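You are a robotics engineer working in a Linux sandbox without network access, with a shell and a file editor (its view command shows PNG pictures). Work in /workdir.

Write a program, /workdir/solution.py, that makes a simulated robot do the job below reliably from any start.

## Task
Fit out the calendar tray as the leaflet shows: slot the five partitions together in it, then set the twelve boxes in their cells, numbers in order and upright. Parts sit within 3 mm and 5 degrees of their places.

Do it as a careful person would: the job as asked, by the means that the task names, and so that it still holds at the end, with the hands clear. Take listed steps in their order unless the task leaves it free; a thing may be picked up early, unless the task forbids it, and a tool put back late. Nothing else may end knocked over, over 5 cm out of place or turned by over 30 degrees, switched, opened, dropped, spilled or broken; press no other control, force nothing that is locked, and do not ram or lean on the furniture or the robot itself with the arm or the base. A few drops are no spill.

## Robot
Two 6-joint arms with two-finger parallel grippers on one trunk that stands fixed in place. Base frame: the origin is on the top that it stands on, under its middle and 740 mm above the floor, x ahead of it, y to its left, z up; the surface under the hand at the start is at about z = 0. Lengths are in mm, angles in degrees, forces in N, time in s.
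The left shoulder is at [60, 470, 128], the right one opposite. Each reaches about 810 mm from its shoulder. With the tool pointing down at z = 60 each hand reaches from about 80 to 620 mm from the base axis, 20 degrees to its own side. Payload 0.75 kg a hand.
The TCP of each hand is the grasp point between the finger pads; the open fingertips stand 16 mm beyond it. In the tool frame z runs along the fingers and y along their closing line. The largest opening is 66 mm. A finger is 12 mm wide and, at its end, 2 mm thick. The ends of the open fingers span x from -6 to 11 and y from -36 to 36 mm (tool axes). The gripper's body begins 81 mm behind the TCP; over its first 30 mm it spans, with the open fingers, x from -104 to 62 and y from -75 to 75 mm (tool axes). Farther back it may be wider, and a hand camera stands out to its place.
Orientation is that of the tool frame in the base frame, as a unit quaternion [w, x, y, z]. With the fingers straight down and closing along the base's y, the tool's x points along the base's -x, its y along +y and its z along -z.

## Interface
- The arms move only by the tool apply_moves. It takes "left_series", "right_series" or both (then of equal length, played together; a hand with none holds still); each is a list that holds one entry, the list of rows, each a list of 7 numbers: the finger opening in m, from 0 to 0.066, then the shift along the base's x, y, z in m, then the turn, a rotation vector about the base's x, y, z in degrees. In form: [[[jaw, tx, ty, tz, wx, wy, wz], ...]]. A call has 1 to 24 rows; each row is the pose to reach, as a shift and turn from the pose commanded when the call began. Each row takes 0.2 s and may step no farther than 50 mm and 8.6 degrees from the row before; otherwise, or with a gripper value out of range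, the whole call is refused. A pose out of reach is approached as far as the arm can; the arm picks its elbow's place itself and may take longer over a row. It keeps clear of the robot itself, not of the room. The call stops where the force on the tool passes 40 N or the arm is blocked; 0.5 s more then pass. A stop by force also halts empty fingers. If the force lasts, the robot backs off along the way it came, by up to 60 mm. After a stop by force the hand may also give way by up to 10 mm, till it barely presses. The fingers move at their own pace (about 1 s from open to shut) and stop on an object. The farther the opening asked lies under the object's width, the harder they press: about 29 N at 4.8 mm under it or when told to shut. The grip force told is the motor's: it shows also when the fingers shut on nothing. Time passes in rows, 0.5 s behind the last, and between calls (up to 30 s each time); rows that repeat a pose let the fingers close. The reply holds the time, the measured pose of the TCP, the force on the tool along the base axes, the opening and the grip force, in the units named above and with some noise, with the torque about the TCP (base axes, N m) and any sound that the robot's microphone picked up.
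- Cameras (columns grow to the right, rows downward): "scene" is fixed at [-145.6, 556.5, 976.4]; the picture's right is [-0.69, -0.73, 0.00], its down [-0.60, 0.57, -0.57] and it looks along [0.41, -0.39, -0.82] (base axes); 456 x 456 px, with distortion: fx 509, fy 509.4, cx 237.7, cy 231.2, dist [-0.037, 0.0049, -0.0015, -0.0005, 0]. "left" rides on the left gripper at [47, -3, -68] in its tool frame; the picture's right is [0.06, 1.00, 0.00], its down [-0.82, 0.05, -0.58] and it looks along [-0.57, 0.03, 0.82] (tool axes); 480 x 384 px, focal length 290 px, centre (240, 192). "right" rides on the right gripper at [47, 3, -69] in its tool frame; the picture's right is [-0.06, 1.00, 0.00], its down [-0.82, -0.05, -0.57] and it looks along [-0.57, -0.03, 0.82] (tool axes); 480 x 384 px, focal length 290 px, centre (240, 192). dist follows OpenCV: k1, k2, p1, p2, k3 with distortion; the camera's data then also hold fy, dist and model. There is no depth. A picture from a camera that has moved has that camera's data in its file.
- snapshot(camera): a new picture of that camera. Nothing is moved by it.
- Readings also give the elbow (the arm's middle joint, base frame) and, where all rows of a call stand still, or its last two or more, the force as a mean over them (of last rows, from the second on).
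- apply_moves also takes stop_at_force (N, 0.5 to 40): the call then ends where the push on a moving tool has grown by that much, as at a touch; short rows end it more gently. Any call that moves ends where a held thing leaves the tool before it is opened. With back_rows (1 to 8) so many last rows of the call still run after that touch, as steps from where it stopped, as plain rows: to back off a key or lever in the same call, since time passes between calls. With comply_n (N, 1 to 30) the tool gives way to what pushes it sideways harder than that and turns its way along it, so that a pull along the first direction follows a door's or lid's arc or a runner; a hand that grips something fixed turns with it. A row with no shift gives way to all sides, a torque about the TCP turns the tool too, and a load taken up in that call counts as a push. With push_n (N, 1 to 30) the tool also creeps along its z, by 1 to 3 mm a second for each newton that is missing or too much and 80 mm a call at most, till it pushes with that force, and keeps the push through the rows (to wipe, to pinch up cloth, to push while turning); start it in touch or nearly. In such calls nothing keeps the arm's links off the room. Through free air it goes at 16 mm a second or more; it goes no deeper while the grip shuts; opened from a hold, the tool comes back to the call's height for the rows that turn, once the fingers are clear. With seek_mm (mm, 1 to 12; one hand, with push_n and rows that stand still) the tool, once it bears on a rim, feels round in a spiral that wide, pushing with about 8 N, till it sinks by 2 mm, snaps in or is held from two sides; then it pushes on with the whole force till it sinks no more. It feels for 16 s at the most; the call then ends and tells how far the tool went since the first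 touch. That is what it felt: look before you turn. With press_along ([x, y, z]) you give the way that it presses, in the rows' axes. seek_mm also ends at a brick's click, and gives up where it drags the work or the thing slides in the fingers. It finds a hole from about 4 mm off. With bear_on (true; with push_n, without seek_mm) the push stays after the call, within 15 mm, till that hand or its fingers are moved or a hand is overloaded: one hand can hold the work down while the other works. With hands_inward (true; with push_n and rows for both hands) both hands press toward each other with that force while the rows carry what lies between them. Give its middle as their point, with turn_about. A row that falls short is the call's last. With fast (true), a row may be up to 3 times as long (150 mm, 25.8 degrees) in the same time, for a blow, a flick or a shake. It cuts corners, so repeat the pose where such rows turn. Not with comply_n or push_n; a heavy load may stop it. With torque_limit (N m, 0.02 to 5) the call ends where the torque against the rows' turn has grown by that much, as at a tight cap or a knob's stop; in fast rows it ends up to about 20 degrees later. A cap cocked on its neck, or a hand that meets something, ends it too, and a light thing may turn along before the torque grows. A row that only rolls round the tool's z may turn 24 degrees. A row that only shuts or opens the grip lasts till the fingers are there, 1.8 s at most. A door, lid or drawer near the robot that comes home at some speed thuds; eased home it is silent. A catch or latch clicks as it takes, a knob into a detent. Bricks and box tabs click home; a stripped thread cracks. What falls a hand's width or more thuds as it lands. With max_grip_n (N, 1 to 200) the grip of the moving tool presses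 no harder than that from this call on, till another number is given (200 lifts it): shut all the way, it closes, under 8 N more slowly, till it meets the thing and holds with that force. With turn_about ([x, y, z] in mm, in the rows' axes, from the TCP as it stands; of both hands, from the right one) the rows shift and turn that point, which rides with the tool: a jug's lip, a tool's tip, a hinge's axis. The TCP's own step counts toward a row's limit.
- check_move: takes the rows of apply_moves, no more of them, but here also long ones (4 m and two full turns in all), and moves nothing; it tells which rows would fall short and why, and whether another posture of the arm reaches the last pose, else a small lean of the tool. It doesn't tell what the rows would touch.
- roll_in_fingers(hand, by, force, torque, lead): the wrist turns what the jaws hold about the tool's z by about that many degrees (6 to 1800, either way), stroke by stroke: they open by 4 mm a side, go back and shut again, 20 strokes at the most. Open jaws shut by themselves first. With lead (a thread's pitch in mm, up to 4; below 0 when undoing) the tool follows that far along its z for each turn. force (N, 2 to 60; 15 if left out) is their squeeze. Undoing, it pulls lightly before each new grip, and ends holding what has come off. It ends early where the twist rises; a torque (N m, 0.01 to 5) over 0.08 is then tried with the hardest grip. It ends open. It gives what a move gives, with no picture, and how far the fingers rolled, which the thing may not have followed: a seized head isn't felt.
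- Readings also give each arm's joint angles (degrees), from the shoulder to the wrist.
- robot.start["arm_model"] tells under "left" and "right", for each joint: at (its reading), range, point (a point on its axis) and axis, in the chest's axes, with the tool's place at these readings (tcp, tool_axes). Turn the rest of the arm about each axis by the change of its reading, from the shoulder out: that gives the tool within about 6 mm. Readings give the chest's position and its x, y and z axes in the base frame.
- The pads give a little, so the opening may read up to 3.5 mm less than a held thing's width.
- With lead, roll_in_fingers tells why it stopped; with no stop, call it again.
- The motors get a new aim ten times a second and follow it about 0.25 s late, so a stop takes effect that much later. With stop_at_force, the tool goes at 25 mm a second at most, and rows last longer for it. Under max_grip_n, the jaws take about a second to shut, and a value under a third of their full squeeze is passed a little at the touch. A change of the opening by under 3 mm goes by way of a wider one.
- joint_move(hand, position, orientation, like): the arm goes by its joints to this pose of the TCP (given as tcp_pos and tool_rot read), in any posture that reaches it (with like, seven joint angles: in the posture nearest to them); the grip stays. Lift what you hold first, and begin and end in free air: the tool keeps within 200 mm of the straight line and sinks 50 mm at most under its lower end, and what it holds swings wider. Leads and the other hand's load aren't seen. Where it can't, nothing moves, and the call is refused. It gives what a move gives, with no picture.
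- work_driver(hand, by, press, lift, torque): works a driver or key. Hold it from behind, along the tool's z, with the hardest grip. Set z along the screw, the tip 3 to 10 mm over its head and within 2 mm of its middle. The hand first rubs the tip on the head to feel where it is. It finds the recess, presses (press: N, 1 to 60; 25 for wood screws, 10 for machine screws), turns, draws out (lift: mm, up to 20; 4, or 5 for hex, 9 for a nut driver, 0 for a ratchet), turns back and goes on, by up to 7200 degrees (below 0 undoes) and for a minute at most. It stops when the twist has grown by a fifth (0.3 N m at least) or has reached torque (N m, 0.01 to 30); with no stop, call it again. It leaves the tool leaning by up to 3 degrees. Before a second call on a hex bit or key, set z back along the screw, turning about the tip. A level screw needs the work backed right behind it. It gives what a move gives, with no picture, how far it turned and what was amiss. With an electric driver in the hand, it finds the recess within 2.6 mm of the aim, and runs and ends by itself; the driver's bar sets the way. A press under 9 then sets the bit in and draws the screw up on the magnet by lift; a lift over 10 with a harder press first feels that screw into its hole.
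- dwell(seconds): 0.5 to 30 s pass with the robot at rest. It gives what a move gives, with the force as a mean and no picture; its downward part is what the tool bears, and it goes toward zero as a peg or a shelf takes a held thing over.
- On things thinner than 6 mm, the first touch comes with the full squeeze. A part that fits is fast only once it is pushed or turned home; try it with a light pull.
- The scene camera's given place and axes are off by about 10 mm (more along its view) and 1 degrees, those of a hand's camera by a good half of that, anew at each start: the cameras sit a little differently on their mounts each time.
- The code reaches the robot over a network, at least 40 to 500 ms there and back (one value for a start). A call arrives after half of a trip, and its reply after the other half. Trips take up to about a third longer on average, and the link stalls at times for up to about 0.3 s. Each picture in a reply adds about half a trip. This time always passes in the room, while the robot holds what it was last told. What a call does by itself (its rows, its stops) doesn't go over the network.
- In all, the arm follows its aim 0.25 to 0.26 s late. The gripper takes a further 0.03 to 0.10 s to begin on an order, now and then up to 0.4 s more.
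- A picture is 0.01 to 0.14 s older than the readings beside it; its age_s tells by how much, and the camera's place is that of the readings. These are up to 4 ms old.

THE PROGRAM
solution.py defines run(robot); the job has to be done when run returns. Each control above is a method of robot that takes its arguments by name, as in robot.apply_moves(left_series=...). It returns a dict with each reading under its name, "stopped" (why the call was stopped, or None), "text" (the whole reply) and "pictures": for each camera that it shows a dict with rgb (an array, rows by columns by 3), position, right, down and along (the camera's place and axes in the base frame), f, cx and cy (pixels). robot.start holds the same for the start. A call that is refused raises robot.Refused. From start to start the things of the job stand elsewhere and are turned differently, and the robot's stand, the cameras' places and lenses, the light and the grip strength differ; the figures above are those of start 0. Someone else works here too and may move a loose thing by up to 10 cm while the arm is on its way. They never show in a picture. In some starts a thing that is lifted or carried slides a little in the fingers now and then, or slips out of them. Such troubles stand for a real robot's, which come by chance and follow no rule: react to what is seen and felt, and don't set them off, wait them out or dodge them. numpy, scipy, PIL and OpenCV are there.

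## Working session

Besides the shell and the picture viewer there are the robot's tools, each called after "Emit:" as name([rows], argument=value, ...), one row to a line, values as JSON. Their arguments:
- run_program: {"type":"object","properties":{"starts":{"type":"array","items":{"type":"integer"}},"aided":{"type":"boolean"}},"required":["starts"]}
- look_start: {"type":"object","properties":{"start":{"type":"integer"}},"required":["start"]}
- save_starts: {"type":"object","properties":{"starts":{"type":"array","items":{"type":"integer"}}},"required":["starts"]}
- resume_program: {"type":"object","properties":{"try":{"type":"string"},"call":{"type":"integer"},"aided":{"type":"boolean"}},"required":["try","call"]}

Start 0 reads:
time_s: 0.0
left_tcp_pos: [319.1, 154.1, 222.3]
left_tool_rot: [-0.003, 0.001, 1.0, 0.005]
left_force: [-0.6, -0.5, 0.2]
left_torque: [-0.01, 0.01, 0.02]
left_opening: 65.9
left_finger_force: 0.0
left_joint angles: [50.7, 10.1, 0.0, 78.1, 0.0, 92.5, 50.5]
left_elbow: [127.6, 383.2, 413.1]
right_tcp_pos: [348.8, -61.6, 220.9]
right_tool_rot: [-0.004, -0.001, 1.0, -0.006]
right_force: [-0.6, 0.0, -0.3]
right_torque: [0.01, -0.01, 0.02]
right_opening: 66.0
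right_finger_force: 0.0
right_joint angles: [54.7, 32.6, 0.0, 43.5, 0.1, 104.7, 54.6]
right_elbow: [184.2, -298.8, 349.4]
chest position: [-0.1, 0.0, 128.1]
chest axes: [[1.0, 0.0, 0.0], [0.0, 1.0, 0.0], [0.0, 0.0, 1.0]]
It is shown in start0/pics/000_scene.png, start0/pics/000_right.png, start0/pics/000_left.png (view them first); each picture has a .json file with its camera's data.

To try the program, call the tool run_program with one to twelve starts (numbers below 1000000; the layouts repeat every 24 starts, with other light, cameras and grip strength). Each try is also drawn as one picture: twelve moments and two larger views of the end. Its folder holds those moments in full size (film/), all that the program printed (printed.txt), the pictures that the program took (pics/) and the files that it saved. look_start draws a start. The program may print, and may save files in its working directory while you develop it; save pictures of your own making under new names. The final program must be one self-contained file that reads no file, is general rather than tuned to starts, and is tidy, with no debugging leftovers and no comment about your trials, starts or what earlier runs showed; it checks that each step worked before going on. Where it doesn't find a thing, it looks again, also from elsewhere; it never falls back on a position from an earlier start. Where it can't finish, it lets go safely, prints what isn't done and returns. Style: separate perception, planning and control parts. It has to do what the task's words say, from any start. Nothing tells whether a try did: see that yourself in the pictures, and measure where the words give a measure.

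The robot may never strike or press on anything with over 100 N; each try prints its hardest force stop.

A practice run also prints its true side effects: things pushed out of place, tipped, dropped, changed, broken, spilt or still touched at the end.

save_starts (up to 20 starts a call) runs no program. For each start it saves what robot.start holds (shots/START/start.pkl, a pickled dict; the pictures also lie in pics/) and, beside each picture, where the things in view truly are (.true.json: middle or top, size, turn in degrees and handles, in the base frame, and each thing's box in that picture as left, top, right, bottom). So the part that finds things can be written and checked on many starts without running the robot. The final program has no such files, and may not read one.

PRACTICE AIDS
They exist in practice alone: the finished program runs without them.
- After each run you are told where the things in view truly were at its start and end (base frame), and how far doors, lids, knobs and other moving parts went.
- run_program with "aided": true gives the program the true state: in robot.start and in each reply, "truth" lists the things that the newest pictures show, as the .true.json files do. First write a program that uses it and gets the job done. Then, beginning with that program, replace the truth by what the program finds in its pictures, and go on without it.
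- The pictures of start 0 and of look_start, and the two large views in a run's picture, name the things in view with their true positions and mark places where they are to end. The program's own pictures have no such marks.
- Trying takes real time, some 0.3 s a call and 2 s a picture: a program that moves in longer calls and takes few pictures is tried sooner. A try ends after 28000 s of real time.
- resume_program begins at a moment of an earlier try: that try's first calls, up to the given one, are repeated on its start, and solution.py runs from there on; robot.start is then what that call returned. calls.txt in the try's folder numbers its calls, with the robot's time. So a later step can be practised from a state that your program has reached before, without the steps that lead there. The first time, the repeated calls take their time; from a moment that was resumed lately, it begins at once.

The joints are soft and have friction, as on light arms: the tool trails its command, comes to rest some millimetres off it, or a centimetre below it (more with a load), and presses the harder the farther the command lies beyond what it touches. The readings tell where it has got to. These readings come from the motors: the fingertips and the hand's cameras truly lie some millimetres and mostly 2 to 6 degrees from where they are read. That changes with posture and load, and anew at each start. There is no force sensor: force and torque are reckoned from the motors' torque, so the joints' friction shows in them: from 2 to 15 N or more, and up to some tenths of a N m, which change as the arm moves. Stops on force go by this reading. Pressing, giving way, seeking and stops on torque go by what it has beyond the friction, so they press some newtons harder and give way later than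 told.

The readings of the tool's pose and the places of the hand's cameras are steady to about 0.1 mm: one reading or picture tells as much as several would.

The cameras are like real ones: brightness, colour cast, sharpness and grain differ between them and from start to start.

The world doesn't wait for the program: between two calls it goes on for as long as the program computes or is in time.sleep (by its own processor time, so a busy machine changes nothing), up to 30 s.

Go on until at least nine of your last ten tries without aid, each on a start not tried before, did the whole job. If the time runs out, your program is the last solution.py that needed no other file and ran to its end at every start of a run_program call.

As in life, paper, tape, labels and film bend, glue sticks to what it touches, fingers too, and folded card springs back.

```bash
cd /workdir; ls -laR . | head -50; cat start0/pics/*.json; nproc; free -g; python3 -V
```

```text
.:
total 16
drwxr-xr-x  4 agent agent 4096 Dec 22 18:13 .
drwxr-xr-x 22 root  root  4096 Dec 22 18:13 ..
drwxr-xr-x  2 agent agent 4096 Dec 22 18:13 pics
drwxr-xr-x  3 agent agent 4096 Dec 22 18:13 start0

./pics:
total 8
drwxr-xr-x 2 agent agent 4096 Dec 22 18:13 .
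drwxr-xr-x 4 agent agent 4096 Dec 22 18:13 ..

./start0:
total 12
drwxr-xr-x 3 agent agent 4096 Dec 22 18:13 .
drwxr-xr-x 4 agent agent 4096 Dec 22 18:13 ..
drwxr-xr-x 2 agent agent 4096 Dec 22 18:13 pics

./start0/pics:
total 792
drwxr-xr-x 2 agent agent   4096 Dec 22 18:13 .
drwxr-xr-x 3 agent agent   4096 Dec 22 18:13 ..
-rw-r--r-- 1 agent agent    195 Jan  1  1970 000_left.json
-rw-r--r-- 1 agent agent 229609 Jan  1  1970 000_left.png
-rw-r--r-- 1 agent agent    195 Jan  1  1970 000_right.json
-rw-r--r-- 1 agent agent 243018 Jan  1  1970 000_right.png
-rw-r--r-- 1 agent agent    276 Jan  1  1970 000_scene.json
-rw-r--r-- 1 agent agent 309861 Jan  1  1970 000_scene.png
{"position": [272.2, 150.8, 291.3], "right": [-0.0582, 0.9983, 0.0111], "down": [0.8202, 0.0415, 0.5707], "along": [0.5692, 0.0424, -0.8211], "f": 289.9, "cx": 240.0, "cy": 192.0, "age_s": 0.098}{"position": [302.5, -58.1, 289.5], "right": [0.0578, 0.9982, -0.0108], "down": [0.8211, -0.0413, 0.5692], "along": [0.5678, -0.0417, -0.8221], "f": 289.9, "cx": 240.0, "cy": 192.0, "age_s": 0.1}{"position": [-145.6, 556.5, 976.4], "right": [-0.6885, -0.7252, 0.0], "down": [-0.5971, 0.5669, -0.5675], "along": [0.4115, -0.3907, -0.8234], "f": 509.0, "cx": 237.7, "cy": 231.2, "fy": 509.4, "dist": [-0.037, 0.0049, -0.0015, -0.0005, 0], "model": "radial", "age_s": 0.094}2
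               total        used        free      shared  buff/cache   available
Mem:               3           0           3           0           0           3
Swap:              0           0           0
Python 3.13.15
```

View /workdir/start0/pics/000_scene.png

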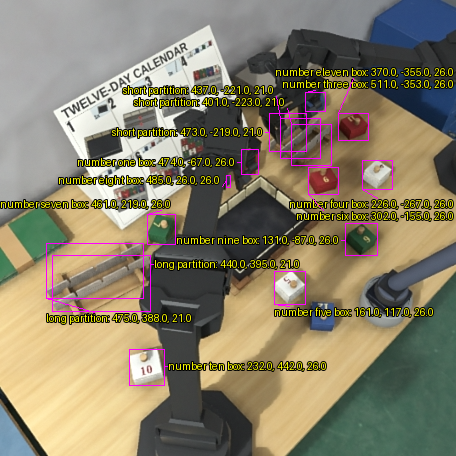

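View /workdir/start0/pics/000_right.png

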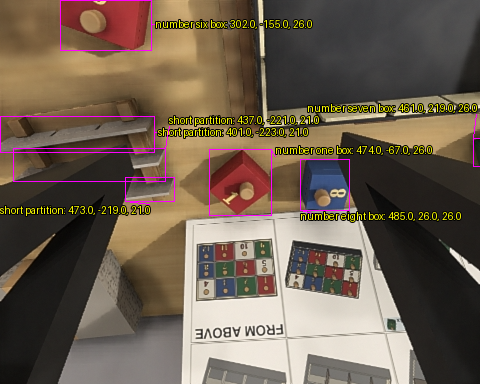

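View /workdir/start0/pics/000_left.png

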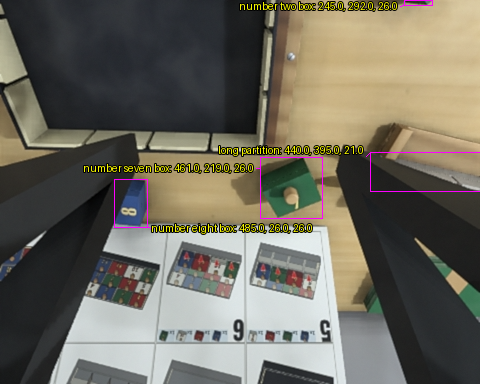

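Emit:
save_starts(starts=[0,1,2,3,4,5,6,7,8,9,10,11,12,13,14,15,16,17,18,19])

```text
shots/0: start.pkl, pics/000_scene.true.json, pics/000_right.true.json, pics/000_left.true.json
shots/1: start.pkl, pics/000_scene.true.json, pics/000_right.true.json, pics/000_left.true.json
shots/2: start.pkl, pics/000_scene.true.json, pics/000_right.true.json, pics/000_left.true.json
shots/3: start.pkl, pics/000_scene.true.json, pics/000_right.true.json, pics/000_left.true.json
shots/4: start.pkl, pics/000_scene.true.json, pics/000_right.true.json, pics/000_left.true.json
shots/5: start.pkl, pics/000_scene.true.json, pics/000_right.true.json, pics/000_left.true.json
shots/6: start.pkl, pics/000_scene.true.json, pics/000_right.true.json, pics/000_left.true.json
shots/7: start.pkl, pics/000_scene.true.json, pics/000_right.true.json, pics/000_left.true.json
shots/8: start.pkl, pics/000_scene.true.json, pics/000_right.true.json, pics/000_left.true.json
shots/9: start.pkl, pics/000_scene.true.json, pics/000_right.true.json, pics/000_left.true.json
shots/10: start.pkl, pics/000_scene.true.json, pics/000_right.true.json, pics/000_left.true.json
shots/11: start.pkl, pics/000_scene.true.json, pics/000_right.true.json, pics/000_left.true.json
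shots/12: start.pkl, pics/000_scene.true.json, pics/000_right.true.json, pics/000_left.true.json
shots/13: start.pkl, pics/000_scene.true.json, pics/000_right.true.json, pics/000_left.true.json
shots/14: start.pkl, pics/000_scene.true.json, pics/000_right.true.json, pics/000_left.true.json
shots/15: start.pkl, pics/000_scene.true.json, pics/000_right.true.json, pics/000_left.true.json
shots/16: start.pkl, pics/000_scene.true.json, pics/000_right.true.json, pics/000_left.true.json
shots/17: start.pkl, pics/000_scene.true.json, pics/000_right.true.json, pics/000_left.true.json
shots/18: start.pkl, pics/000_scene.true.json, pics/000_right.true.json, pics/000_left.true.json
shots/19: start.pkl, pics/000_scene.true.json, pics/000_right.true.json, pics/000_left.true.json
```

Emit:
look_start(start=1)

```text
time_s: 0.0
left_tcp_pos: [336.5, 111.6, 266.5]
left_tool_rot: [-0.004, 0.0, 1.0, 0.005]
left_force: [0.5, 0.6, 0.5]
left_torque: [0.03, 0.03, 0.02]
left_opening: 66.1
left_finger_force: 0.1
left_joint angles: [52.3, 21.8, 0.0, 52.4, 0.0, 106.6, 52.3]
left_elbow: [163.1, 335.2, 382.6]
right_tcp_pos: [321.3, -149.1, 222.1]
right_tool_rot: [-0.004, 0.0, 1.0, -0.005]
right_force: [0.9, -0.6, -0.7]
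right_torque: [0.04, -0.04, -0.01]
right_opening: 66.2
right_finger_force: 0.0
right_joint angles: [50.8, 11.1, 0.0, 76.8, 0.0, 92.8, 50.7]
right_elbow: [137.6, -382.6, 409.2]
chest position: [0.0, 0.1, 127.9]
chest axes: [[1.0, 0.0, 0.0], [0.0, 1.0, 0.0], [0.0, 0.0, 1.0]]
pictures: runs/002_start1/pics/000_scene.png, runs/002_start1/pics/000_right.png, runs/002_start1/pics/000_left.png
```

```bash
cd /workdir; ls -R shots/0 runs; for f in shots/0/pics/*.true.json; do echo $f; python3 -c "
import json,sys
d=json.load(open('$f'))
print(type(d))
if isinstance(d,list):
  for x in d: print(x)
else:
  for k,v in d.items():
    if isinstance(v,list):
      print(k)
      for x in v: print('  ',x)
    else: print(k,v)
"; done; python3 -c "
import pickle
d=pickle.load(open('shots/0/start.pkl','rb'))
for k,v in d.items():
  if k=='pictures': print(k,{c:{a:(b if a!='rgb' else b.shape) for a,b in p.items()} for c,p in v.items()})
  else: print(k,v)
"; pip list 2>/dev/null
```

```text
runs:
002_start1

runs/002_start1:
pics

runs/002_start1/pics:
000_left.json
000_left.png
000_right.json
000_right.png
000_scene.json
000_scene.png

shots/0:
pics
start.pkl

shots/0/pics:
000_left.json
000_left.png
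000_left.true.json
000_right.json
000_right.png
000_right.true.json
000_scene.json
000_scene.png
000_scene.true.json
shots/0/pics/000_left.true.json
<class 'dict'>
time_s 0.0
things
   {'name': 'long partition', 'centre': [440.0, 395.0, 21.0], 'size': [218.0, 3.0, 32.0], 'yaw': -102.0, 'tilt': 0, 'foot_top_z': [5.0, 37.0], 'box': [370, 152, 480, 191]}
   {'name': 'long partition', 'centre': [475.0, 388.0, 21.0], 'size': [218.0, 3.0, 32.0], 'yaw': -102.0, 'tilt': 0, 'foot_top_z': [5.0, 37.0]}
   {'name': 'short partition', 'centre': [401.0, -223.0, 21.0], 'size': [155.0, 3.0, 32.0], 'yaw': -87.0, 'tilt': 0, 'foot_top_z': [5.0, 37.0]}
   {'name': 'short partition', 'centre': [437.0, -221.0, 21.0], 'size': [155.0, 3.0, 32.0], 'yaw': -87.0, 'tilt': 0, 'foot_top_z': [5.0, 37.0]}
   {'name': 'short partition', 'centre': [473.0, -219.0, 21.0], 'size': [155.0, 3.0, 32.0], 'yaw': -87.0, 'tilt': 0, 'foot_top_z': [5.0, 37.0]}
   {'name': 'number one box', 'centre': [474.0, -67.0, 26.0], 'size': [44.0, 48.0, 51.0], 'yaw': 38.0, 'tilt': 0, 'foot_top_z': [0.0, 51.0]}
   {'name': 'number two box', 'centre': [245.0, 292.0, 26.0], 'size': [54.0, 48.0, 51.0], 'yaw': 142.0, 'tilt': 0, 'foot_top_z': [0.0, 51.0], 'box': [404, 0, 432, 5]}
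   {'name': 'number three box', 'centre': [511.0, -353.0, 26.0], 'size': [54.0, 48.0, 51.0], 'yaw': 52.0, 'tilt': 0, 'foot_top_z': [0.0, 51.0]}
   {'name': 'number four box', 'centre': [226.0, -267.0, 26.0], 'size': [44.0, 48.0, 51.0], 'yaw': 1.0, 'tilt': 0, 'foot_top_z': [0.0, 51.0]}
   {'name': 'number five box', 'centre': [161.0, 117.0, 26.0], 'size': [44.0, 42.0, 51.0], 'yaw': 85.0, 'tilt': 0, 'foot_top_z': [0.0, 51.0]}
   {'name': 'number six box', 'centre': [302.0, -155.0, 26.0], 'size': [54.0, 42.0, 51.0], 'yaw': -115.0, 'tilt': 0, 'foot_top_z': [0.0, 51.0]}
   {'name': 'number seven box', 'centre': [461.0, 219.0, 26.0], 'size': [54.0, 42.0, 51.0], 'yaw': 120.0, 'tilt': 0, 'foot_top_z': [0.0, 51.0], 'box': [260, 157, 322, 218]}
   {'name': 'number eight box', 'centre': [485.0, 26.0, 26.0], 'size': [44.0, 42.0, 51.0], 'yaw': 174.0, 'tilt': 0, 'foot_top_z': [0.0, 51.0], 'box': [114, 179, 147, 227]}
   {'name': 'number nine box', 'centre': [131.0, -87.0, 26.0], 'size': [44.0, 48.0, 51.0], 'yaw': -97.0, 'tilt': 0, 'foot_top_z': [0.0, 51.0]}
   {'name': 'number ten box', 'centre': [232.0, 442.0, 26.0], 'size': [54.0, 48.0, 51.0], 'yaw': -118.0, 'tilt': 0, 'foot_top_z': [0.0, 51.0]}
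   {'name': 'number eleven box', 'centre': [370.0, -355.0, 26.0], 'size': [54.0, 48.0, 51.0], 'yaw': 74.0, 'tilt': 0, 'foot_top_z': [0.0, 51.0]}
shots/0/pics/000_right.true.json
<class 'dict'>
time_s 0.0
things
   {'name': 'long partition', 'centre': [440.0, 395.0, 21.0], 'size': [218.0, 3.0, 32.0], 'yaw': -102.0, 'tilt': 0, 'foot_top_z': [5.0, 37.0]}
   {'name': 'long partition', 'centre': [475.0, 388.0, 21.0], 'size': [218.0, 3.0, 32.0], 'yaw': -102.0, 'tilt': 0, 'foot_top_z': [5.0, 37.0]}
   {'name': 'short partition', 'centre': [401.0, -223.0, 21.0], 'size': [155.0, 3.0, 32.0], 'yaw': -87.0, 'tilt': 0, 'foot_top_z': [5.0, 37.0], 'box': [0, 116, 154, 152]}
   {'name': 'short partition', 'centre': [437.0, -221.0, 21.0], 'size': [155.0, 3.0, 32.0], 'yaw': -87.0, 'tilt': 0, 'foot_top_z': [5.0, 37.0], 'box': [13, 148, 165, 181]}
   {'name': 'short partition', 'centre': [473.0, -219.0, 21.0], 'size': [155.0, 3.0, 32.0], 'yaw': -87.0, 'tilt': 0, 'foot_top_z': [5.0, 37.0], 'box': [125, 177, 174, 201]}
   {'name': 'number one box', 'centre': [474.0, -67.0, 26.0], 'size': [44.0, 48.0, 51.0], 'yaw': 38.0, 'tilt': 0, 'foot_top_z': [0.0, 51.0], 'box': [209, 149, 271, 215]}
   {'name': 'number two box', 'centre': [245.0, 292.0, 26.0], 'size': [54.0, 48.0, 51.0], 'yaw': 142.0, 'tilt': 0, 'foot_top_z': [0.0, 51.0]}
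   {'name': 'number three box', 'centre': [511.0, -353.0, 26.0], 'size': [54.0, 48.0, 51.0], 'yaw': 52.0, 'tilt': 0, 'foot_top_z': [0.0, 51.0]}
   {'name': 'number four box', 'centre': [226.0, -267.0, 26.0], 'size': [44.0, 48.0, 51.0], 'yaw': 1.0, 'tilt': 0, 'foot_top_z': [0.0, 51.0]}
   {'name': 'number five box', 'centre': [161.0, 117.0, 26.0], 'size': [44.0, 42.0, 51.0], 'yaw': 85.0, 'tilt': 0, 'foot_top_z': [0.0, 51.0]}
   {'name': 'number six box', 'centre': [302.0, -155.0, 26.0], 'size': [54.0, 42.0, 51.0], 'yaw': -115.0, 'tilt': 0, 'foot_top_z': [0.0, 51.0], 'box': [60, 0, 151, 50]}
   {'name': 'number seven box', 'centre': [461.0, 219.0, 26.0], 'size': [54.0, 42.0, 51.0], 'yaw': 120.0, 'tilt': 0, 'foot_top_z': [0.0, 51.0], 'box': [473, 138, 480, 166]}
   {'name': 'number eight box', 'centre': [485.0, 26.0, 26.0], 'size': [44.0, 42.0, 51.0], 'yaw': 174.0, 'tilt': 0, 'foot_top_z': [0.0, 51.0], 'box': [300, 159, 349, 210]}
   {'name': 'number nine box', 'centre': [131.0, -87.0, 26.0], 'size': [44.0, 48.0, 51.0], 'yaw': -97.0, 'tilt': 0, 'foot_top_z': [0.0, 51.0]}
   {'name': 'number ten box', 'centre': [232.0, 442.0, 26.0], 'size': [54.0, 48.0, 51.0], 'yaw': -118.0, 'tilt': 0, 'foot_top_z': [0.0, 51.0]}
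   {'name': 'number eleven box', 'centre': [370.0, -355.0, 26.0], 'size': [54.0, 48.0, 51.0], 'yaw': 74.0, 'tilt': 0, 'foot_top_z': [0.0, 51.0]}
shots/0/pics/000_scene.true.json
<class 'dict'>
time_s 0.0
things
   {'name': 'long partition', 'centre': [440.0, 395.0, 21.0], 'size': [218.0, 3.0, 32.0], 'yaw': -102.0, 'tilt': 0, 'foot_top_z': [5.0, 37.0], 'box': [52, 255, 150, 311]}
   {'name': 'long partition', 'centre': [475.0, 388.0, 21.0], 'size': [218.0, 3.0, 32.0], 'yaw': -102.0, 'tilt': 0, 'foot_top_z': [5.0, 37.0], 'box': [46, 243, 143, 298]}
   {'name': 'short partition', 'centre': [401.0, -223.0, 21.0], 'size': [155.0, 3.0, 32.0], 'yaw': -87.0, 'tilt': 0, 'foot_top_z': [5.0, 37.0], 'box': [291, 124, 331, 165]}
   {'name': 'short partition', 'centre': [437.0, -221.0, 21.0], 'size': [155.0, 3.0, 32.0], 'yaw': -87.0, 'tilt': 0, 'foot_top_z': [5.0, 37.0], 'box': [280, 118, 320, 158]}
   {'name': 'short partition', 'centre': [473.0, -219.0, 21.0], 'size': [155.0, 3.0, 32.0], 'yaw': -87.0, 'tilt': 0, 'foot_top_z': [5.0, 37.0], 'box': [269, 113, 306, 151]}
   {'name': 'number one box', 'centre': [474.0, -67.0, 26.0], 'size': [44.0, 48.0, 51.0], 'yaw': 38.0, 'tilt': 0, 'foot_top_z': [0.0, 51.0], 'box': [241, 149, 258, 174]}
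   {'name': 'number two box', 'centre': [245.0, 292.0, 26.0], 'size': [54.0, 48.0, 51.0], 'yaw': 142.0, 'tilt': 0, 'foot_top_z': [0.0, 51.0]}
   {'name': 'number three box', 'centre': [511.0, -353.0, 26.0], 'size': [54.0, 48.0, 51.0], 'yaw': 52.0, 'tilt': 0, 'foot_top_z': [0.0, 51.0], 'box': [305, 92, 325, 111]}
   {'name': 'number four box', 'centre': [226.0, -267.0, 26.0], 'size': [44.0, 48.0, 51.0], 'yaw': 1.0, 'tilt': 0, 'foot_top_z': [0.0, 51.0], 'box': [362, 160, 392, 189]}
   {'name': 'number five box', 'centre': [161.0, 117.0, 26.0], 'size': [44.0, 42.0, 51.0], 'yaw': 85.0, 'tilt': 0, 'foot_top_z': [0.0, 51.0], 'box': [274, 271, 305, 304]}
   {'name': 'number six box', 'centre': [302.0, -155.0, 26.0], 'size': [54.0, 42.0, 51.0], 'yaw': -115.0, 'tilt': 0, 'foot_top_z': [0.0, 51.0], 'box': [308, 167, 338, 194]}
   {'name': 'number seven box', 'centre': [461.0, 219.0, 26.0], 'size': [54.0, 42.0, 51.0], 'yaw': 120.0, 'tilt': 0, 'foot_top_z': [0.0, 51.0], 'box': [147, 214, 175, 244]}
   {'name': 'number eight box', 'centre': [485.0, 26.0, 26.0], 'size': [44.0, 42.0, 51.0], 'yaw': 174.0, 'tilt': 0, 'foot_top_z': [0.0, 51.0], 'box': [226, 175, 230, 187]}
   {'name': 'number nine box', 'centre': [131.0, -87.0, 26.0], 'size': [44.0, 48.0, 51.0], 'yaw': -97.0, 'tilt': 0, 'foot_top_z': [0.0, 51.0], 'box': [345, 223, 377, 255]}
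   {'name': 'number ten box', 'centre': [232.0, 442.0, 26.0], 'size': [54.0, 48.0, 51.0], 'yaw': -118.0, 'tilt': 0, 'foot_top_z': [0.0, 51.0], 'box': [129, 349, 164, 385]}
   {'name': 'number eleven box', 'centre': [370.0, -355.0, 26.0], 'size': [54.0, 48.0, 51.0], 'yaw': 74.0, 'tilt': 0, 'foot_top_z': [0.0, 51.0], 'box': [338, 113, 368, 140]}
stopped None
text time_s: 0.0
left_tcp_pos: [319.1, 154.1, 222.3]
left_tool_rot: [-0.003, 0.001, 1.0, 0.005]
left_force: [-0.6, -0.5, 0.2]
left_torque: [-0.01, 0.01, 0.02]
left_opening: 65.9
left_finger_force: 0.0
left_joint angles: [50.7, 10.1, 0.0, 78.1, 0.0, 92.5, 50.5]
left_elbow: [127.6, 383.2, 413.1]
right_tcp_pos: [348.8, -61.6, 220.9]
right_tool_rot: [-0.004, -0.001, 1.0, -0.006]
right_force: [-0.6, 0.0, -0.3]
right_torque: [0.01, -0.01, 0.02]
right_opening: 66.0
right_finger_force: 0.0
right_joint angles: [54.7, 32.6, 0.0, 43.5, 0.1, 104.7, 54.6]
right_elbow: [184.2, -298.8, 349.4]
chest position: [-0.1, 0.0, 128.1]
chest axes: [[1.0, 0.0, 0.0], [0.0, 1.0, 0.0], [0.0, 0.0, 1.0]]
time_s 0.0
left_tcp_pos [319.1, 154.1, 222.3]
left_tool_rot [-0.003, 0.001, 1.0, 0.005]
left_force [-0.6, -0.5, 0.2]
left_torque [-0.01, 0.01, 0.02]
left_opening 65.9
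left_finger_force 0.0
left_joint angles [50.7, 10.1, 0.0, 78.1, 0.0, 92.5, 50.5]
left_elbow [127.6, 383.2, 413.1]
right_tcp_pos [348.8, -61.6, 220.9]
right_tool_rot [-0.004, -0.001, 1.0, -0.006]
right_force [-0.6, 0.0, -0.3]
right_torque [0.01, -0.01, 0.02]
right_opening 66.0
right_finger_force 0.0
right_joint angles [54.7, 32.6, 0.0, 43.5, 0.1, 104.7, 54.6]
right_elbow [184.2, -298.8, 349.4]
chest position [-0.1, 0.0, 128.1]
chest axes [[1.0, 0.0, 0.0], [0.0, 1.0, 0.0], [0.0, 0.0, 1.0]]
pictures {'scene': {'position': array([-145.6,  556.5,  976.4]), 'right': array([-0.6885, -0.7252,  0.    ]), 'down': array([-0.5971,  0.5669, -0.5675]), 'along': array([ 0.4115, -0.3907, -0.8234]), 'f': 509.0, 'cx': 237.7, 'cy': 231.2, 'fy': 509.4, 'dist': array([-0.037 ,  0.0049, -0.0015, -0.0005,  0.    ]), 'model': 'radial', 'age_s': 0.094, 'rgb': (456, 456, 3)}, 'right': {'position': array([302.5, -58.1, 289.5]), 'right': array([ 0.0578,  0.9982, -0.0108]), 'down': array([ 0.8211, -0.0413,  0.5692]), 'along': array([ 0.5678, -0.0417, -0.8221]), 'f': 289.9, 'cx': 240.0, 'cy': 192.0, 'age_s': 0.1, 'rgb': (384, 480, 3)}, 'left': {'position': array([272.2, 150.8, 291.3]), 'right': array([-0.0582,  0.9983,  0.0111]), 'down': array([0.8202, 0.0415, 0.5707]), 'along': array([ 0.5692,  0.0424, -0.8211]), 'f': 289.9, 'cx': 240.0, 'cy': 192.0, 'age_s': 0.098, 'rgb': (384, 480, 3)}}
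arm_model {'left': {'at': [50.66, 10.11, 0.0, 78.12, 0.01, 92.46, 50.52], 'range': [[-175.0, 175.0], [-104.0, 70.0], [0.0, 0.0], [2.0, 178.0], [-175.0, 175.0], [-105.0, 126.0], [-175.0, 175.0]], 'point': [[60.0, 470.0, -48.0], [60.0, 470.0, 0.0], [60.0, 470.0, 0.0], [130.6, 383.9, 284.9], [257.3, 229.3, 291.1], [320.7, 152.0, 294.1], [319.9, 153.0, 189.4]], 'axis': [[0.0, 0.0, -1.0], [0.7734, 0.634, 0.0], [0.0, 0.0, 0.0], [0.7734, 0.634, 0.0], [-0.6337, 0.773, -0.0308], [0.7734, 0.634, -0.0001], [0.0078, -0.0093, 0.9999]], 'slides': [False, False, False, False, False, False, False], 'tcp': [319.2, 153.9, 94.4], 'tool_axes': [[-1.0, 0.0016, 0.007], [0.0016, 1.0, 0.0093], [-0.007, 0.0093, -0.9999]]}, 'right': {'at': [54.71, 32.62, 0.0, 43.54, 0.07, 104.71, 54.58], 'range': [[-175.0, 175.0], [-104.0, 70.0], [0.0, 0.0], [2.0, 178.0], [-175.0, 175.0], [-105.0, 126.0], [-175.0, 175.0]], 'point': [[60.0, -470.0, -48.0], [60.0, -470.0, 0.0], [60.0, -470.0, 0.0], [182.4, -297.1, 220.6], [294.6, -138.6, 268.5], [350.7, -59.3, 292.4], [349.6, -60.5, 187.7]], 'axis': [[0.0, 0.0, 1.0], [-0.8162, 0.5777, 0.0], [0.0, 0.0, 0.0], [-0.8162, 0.5777, 0.0], [0.5609, 0.7925, 0.2393], [-0.8164, 0.5775, 0.0012], [-0.0097, -0.0117, -0.9999]], 'slides': [False, False, False, False, False, False, False], 'tcp': [348.8, -61.6, 92.7], 'tool_axes': [[-1.0, -0.0018, 0.009], [-0.0019, 0.9999, -0.0117], [-0.0089, -0.0117, -0.9999]]}}
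```

View /workdir/runs/002_start1/pics/000_scene.png

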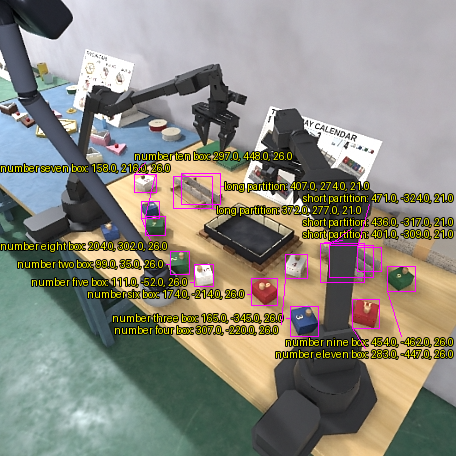

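Emit:
save_starts(starts=[20,21,22,23])

```text
shots/20: start.pkl, pics/000_scene.true.json, pics/000_right.true.json, pics/000_left.true.json
shots/21: start.pkl, pics/000_scene.true.json, pics/000_right.true.json, pics/000_left.true.json
shots/22: start.pkl, pics/000_scene.true.json, pics/000_right.true.json, pics/000_left.true.json
shots/23: start.pkl, pics/000_scene.true.json, pics/000_right.true.json, pics/000_left.true.json
```

```bash
cd /workdir; mkdir -p dev view; cat > dev/montage.py <<'E'
import pickle, numpy as np, cv2
for g in range(4):
    ims=[]
    for s in range(g*6,g*6+6):
        d=pickle.load(open(f'shots/{s}/start.pkl','rb'))
        p=d['pictures']['scene']
        im=p['rgb'][:,:,::-1].copy()
        print(s,im.shape,p['position'],p['along'],p['f'],p['cx'],p['cy'],p.get('dist'),p.get('model'), d['pictures']['left']['f'],d['pictures']['left']['rgb'].shape, d['pictures']['left'].get('dist'), d['chest position'], d['arm_model']['left']['point'][1])
        im=cv2.resize(im,(600,600),interpolation=cv2.INTER_CUBIC)
        cv2.putText(im,str(s),(5,25),0,1,(0,0,255),2)
        ims.append(im)
    cv2.imwrite(f'view/scenes{g}.png',np.vstack([np.hstack(ims[:3]),np.hstack(ims[3:])]))
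E
python3 dev/montage.py; python3 -c "
import numpy,scipy,cv2,PIL;print(numpy.__version__,scipy.__version__,cv2.__version__,PIL.__version__)"; python3 -c "import matplotlib" ; python3 -c "import torch"; python3 -c "import sklearn"; which gcc g++ cc; fc-list | head
```

```text
0 (456, 456, 3) [-145.6  556.5  976.4] [ 0.4115 -0.3907 -0.8234] 509.0 237.7 231.2 [-0.037   0.0049 -0.0015 -0.0005  0.    ] radial 289.9 (384, 480, 3) None [-0.1, 0.0, 128.1] [60.0, 470.0, 0.0]
1 (456, 456, 3) [-365.5 -615.3  784.9] [ 0.5812  0.5223 -0.624 ] 385.0 237.7 231.2 [-0.037   0.0049 -0.0015 -0.0005  0.    ] radial 289.9 (384, 480, 3) None [0.0, 0.1, 127.9] [60.0, 470.0, 0.0]
2 (456, 456, 3) [-383.1 -943.7 1503.6] [ 0.3804  0.5229 -0.7628] 599.4 237.7 231.2 [-0.037   0.0049 -0.0015 -0.0005  0.    ] radial 289.9 (384, 480, 3) None [-0.2, 0.2, 128.1] [60.0, 470.0, 0.0]
3 (456, 456, 3) [-559.6 1102.2 1320.7] [ 0.4715 -0.5608 -0.6805] 599.4 237.7 231.2 [-0.037   0.0049 -0.0015 -0.0005  0.    ] radial 289.9 (384, 480, 3) None [-0.1, 0.1, 127.9] [60.0, 470.0, 0.0]
4 (456, 456, 3) [-340.6  634.9  760.2] [ 0.6045 -0.5283 -0.5963] 431.0 237.7 231.2 [-0.037   0.0049 -0.0015 -0.0005  0.    ] radial 289.9 (384, 480, 3) None [0.1, 0.0, 127.7] [60.0, 470.0, 0.0]
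5 (456, 456, 3) [-236.8  824.5 1070.9] [ 0.4147 -0.56   -0.7172] 566.1 237.7 231.2 [-0.037   0.0049 -0.0015 -0.0005  0.    ] radial 289.9 (384, 480, 3) None [0.1, 0.0, 128.0] [60.0, 470.0, 0.0]
6 (456, 456, 3) [ -50.3 -641.2  819. ] [ 0.3183  0.5772 -0.752 ] 431.3 237.7 231.2 [-0.037   0.0049 -0.0015 -0.0005  0.    ] radial 289.9 (384, 480, 3) None [-0.1, 0.1, 128.1] [60.0, 470.0, 0.0]
7 (456, 456, 3) [-334.9 -726.2 1580.2] [ 0.3658  0.3962 -0.8422] 599.4 237.7 231.2 [-0.037   0.0049 -0.0015 -0.0005  0.    ] radial 289.9 (384, 480, 3) None [-0.1, 0.0, 128.0] [60.0, 470.0, 0.0]
8 (456, 456, 3) [-255.6 -625.4 1225.6] [ 0.4066  0.3921 -0.8252] 592.5 237.7 231.2 [-0.037   0.0049 -0.0015 -0.0005  0.    ] radial 289.9 (384, 480, 3) None [-0.1, -0.1, 128.0] [60.0, 470.0, 0.0]
9 (456, 456, 3) [ -81.1 -496.5  994.1] [ 0.2944  0.4729 -0.8305] 376.1 237.7 231.2 [-0.037   0.0049 -0.0015 -0.0005  0.    ] radial 289.9 (384, 480, 3) None [0.0, 0.1, 127.9] [60.0, 470.0, 0.0]
10 (456, 456, 3) [ -421.2 -1078.7  1573.3] [ 0.4043  0.4891 -0.7729] 599.4 237.7 231.2 [-0.037   0.0049 -0.0015 -0.0005  0.    ] radial 289.9 (384, 480, 3) None [0.0, -0.1, 128.1] [60.0, 470.0, 0.0]
11 (456, 456, 3) [ -75.  -677.1  854.7] [ 0.4252  0.5454 -0.7224] 430.2 237.7 231.2 [-0.037   0.0049 -0.0015 -0.0005  0.    ] radial 289.9 (384, 480, 3) None [0.1, 0.1, 127.9] [60.0, 470.0, 0.0]
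12 (456, 456, 3) [ -271.3 -1104.6  1480.2] [ 0.2948  0.5588 -0.7751] 599.4 237.7 231.2 [-0.037   0.0049 -0.0015 -0.0005  0.    ] radial 289.9 (384, 480, 3) None [-0.1, 0.0, 127.9] [60.0, 470.0, 0.0]
13 (456, 456, 3) [-624.3  717.9  863. ] [ 0.6707 -0.5068 -0.5416] 599.4 237.7 231.2 [-0.037   0.0049 -0.0015 -0.0005  0.    ] radial 289.9 (384, 480, 3) None [-0.0, -0.0, 128.0] [60.0, 470.0, 0.0]
14 (456, 456, 3) [ -347.4 -1204.7  1448.3] [ 0.3002  0.6027 -0.7394] 599.4 237.7 231.2 [-0.037   0.0049 -0.0015 -0.0005  0.    ] radial 289.9 (384, 480, 3) None [0.0, -0.1, 127.9] [60.0, 470.0, 0.0]
15 (456, 456, 3) [-350.  -554.2  649.4] [ 0.5795  0.6036 -0.5476] 371.3 237.7 231.2 [-0.037   0.0049 -0.0015 -0.0005  0.    ] radial 289.9 (384, 480, 3) None [0.0, 0.2, 128.1] [60.0, 470.0, 0.0]
16 (456, 456, 3) [ -962.7 -1441.1  1414.1] [ 0.5383  0.6194 -0.5714] 599.4 237.7 231.2 [-0.037   0.0049 -0.0015 -0.0005  0.    ] radial 289.9 (384, 480, 3) None [-0.0, 0.1, 128.0] [60.0, 470.0, 0.0]
17 (456, 456, 3) [-341.4 -804.  1483.4] [ 0.3664  0.4553 -0.8115] 599.4 237.7 231.2 [-0.037   0.0049 -0.0015 -0.0005  0.    ] radial 289.9 (384, 480, 3) None [0.1, -0.0, 127.9] [60.0, 470.0, 0.0]
18 (456, 456, 3) [-197.1 -753.1 1227.4] [ 0.2579  0.4865 -0.8347] 597.5 237.7 231.2 [-0.037   0.0049 -0.0015 -0.0005  0.    ] radial 289.9 (384, 480, 3) None [0.1, 0.0, 127.9] [60.0, 470.0, 0.0]
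19 (456, 456, 3) [ -99.  -294.4 1133.8] [ 0.3009  0.2407 -0.9228] 393.5 237.7 231.2 [-0.037   0.0049 -0.0015 -0.0005  0.    ] radial 289.9 (384, 480, 3) None [-0.1, -0.0, 128.1] [60.0, 470.0, 0.0]
20 (456, 456, 3) [-185.6  541.1  986. ] [ 0.4184 -0.4028 -0.8141] 452.6 237.7 231.2 [-0.037   0.0049 -0.0015 -0.0005  0.    ] radial 289.9 (384, 480, 3) None [-0.1, 0.0, 128.1] [60.0, 470.0, 0.0]
21 (456, 456, 3) [-406.9  770.8 1156.9] [ 0.5056 -0.4367 -0.7441] 599.4 237.7 231.2 [-0.037   0.0049 -0.0015 -0.0005  0.    ] radial 289.9 (384, 480, 3) None [0.0, 0.1, 128.1] [60.0, 470.0, 0.0]
22 (456, 456, 3) [-350.9 -895.1 1012. ] [ 0.5062  0.5858 -0.6329] 599.4 237.7 231.2 [-0.037   0.0049 -0.0015 -0.0005  0.    ] radial 289.9 (384, 480, 3) None [0.1, -0.2, 128.0] [60.0, 470.0, 0.0]
23 (456, 456, 3) [ -619.2 -1542.6  1486.7] [ 0.3942  0.6863 -0.6112] 599.4 237.7 231.2 [-0.037   0.0049 -0.0015 -0.0005  0.    ] radial 289.9 (384, 480, 3) None [-0.2, 0.0, 128.0] [60.0, 470.0, 0.0]
2.3.5 1.16.1 4.12.0 12.3.0Traceback (most recent call last):
  File "<string>", line 1, in <module>
    import matplotlib
ModuleNotFoundError: No module named 'matplotlib'
Traceback (most recent call last):
  File "<string>", line 1, in <module>
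    import torch
ModuleNotFoundError: No module named 'torch'
Traceback (most recent call last):
  File "<string>", line 1, in <module>
    import sklearn
ModuleNotFoundError: No module named 'sklearn'
which: no gcc in (/usr/local/sbin:/usr/local/bin:/usr/sbin:/usr/bin:/sbin:/bin)
which: no g++ in (/usr/local/sbin:/usr/local/bin:/usr/sbin:/usr/bin:/sbin:/bin)
which: no cc in (/usr/local/sbin:/usr/local/bin:/usr/sbin:/usr/bin:/sbin:/bin)
bash: fc-list: command not found
```

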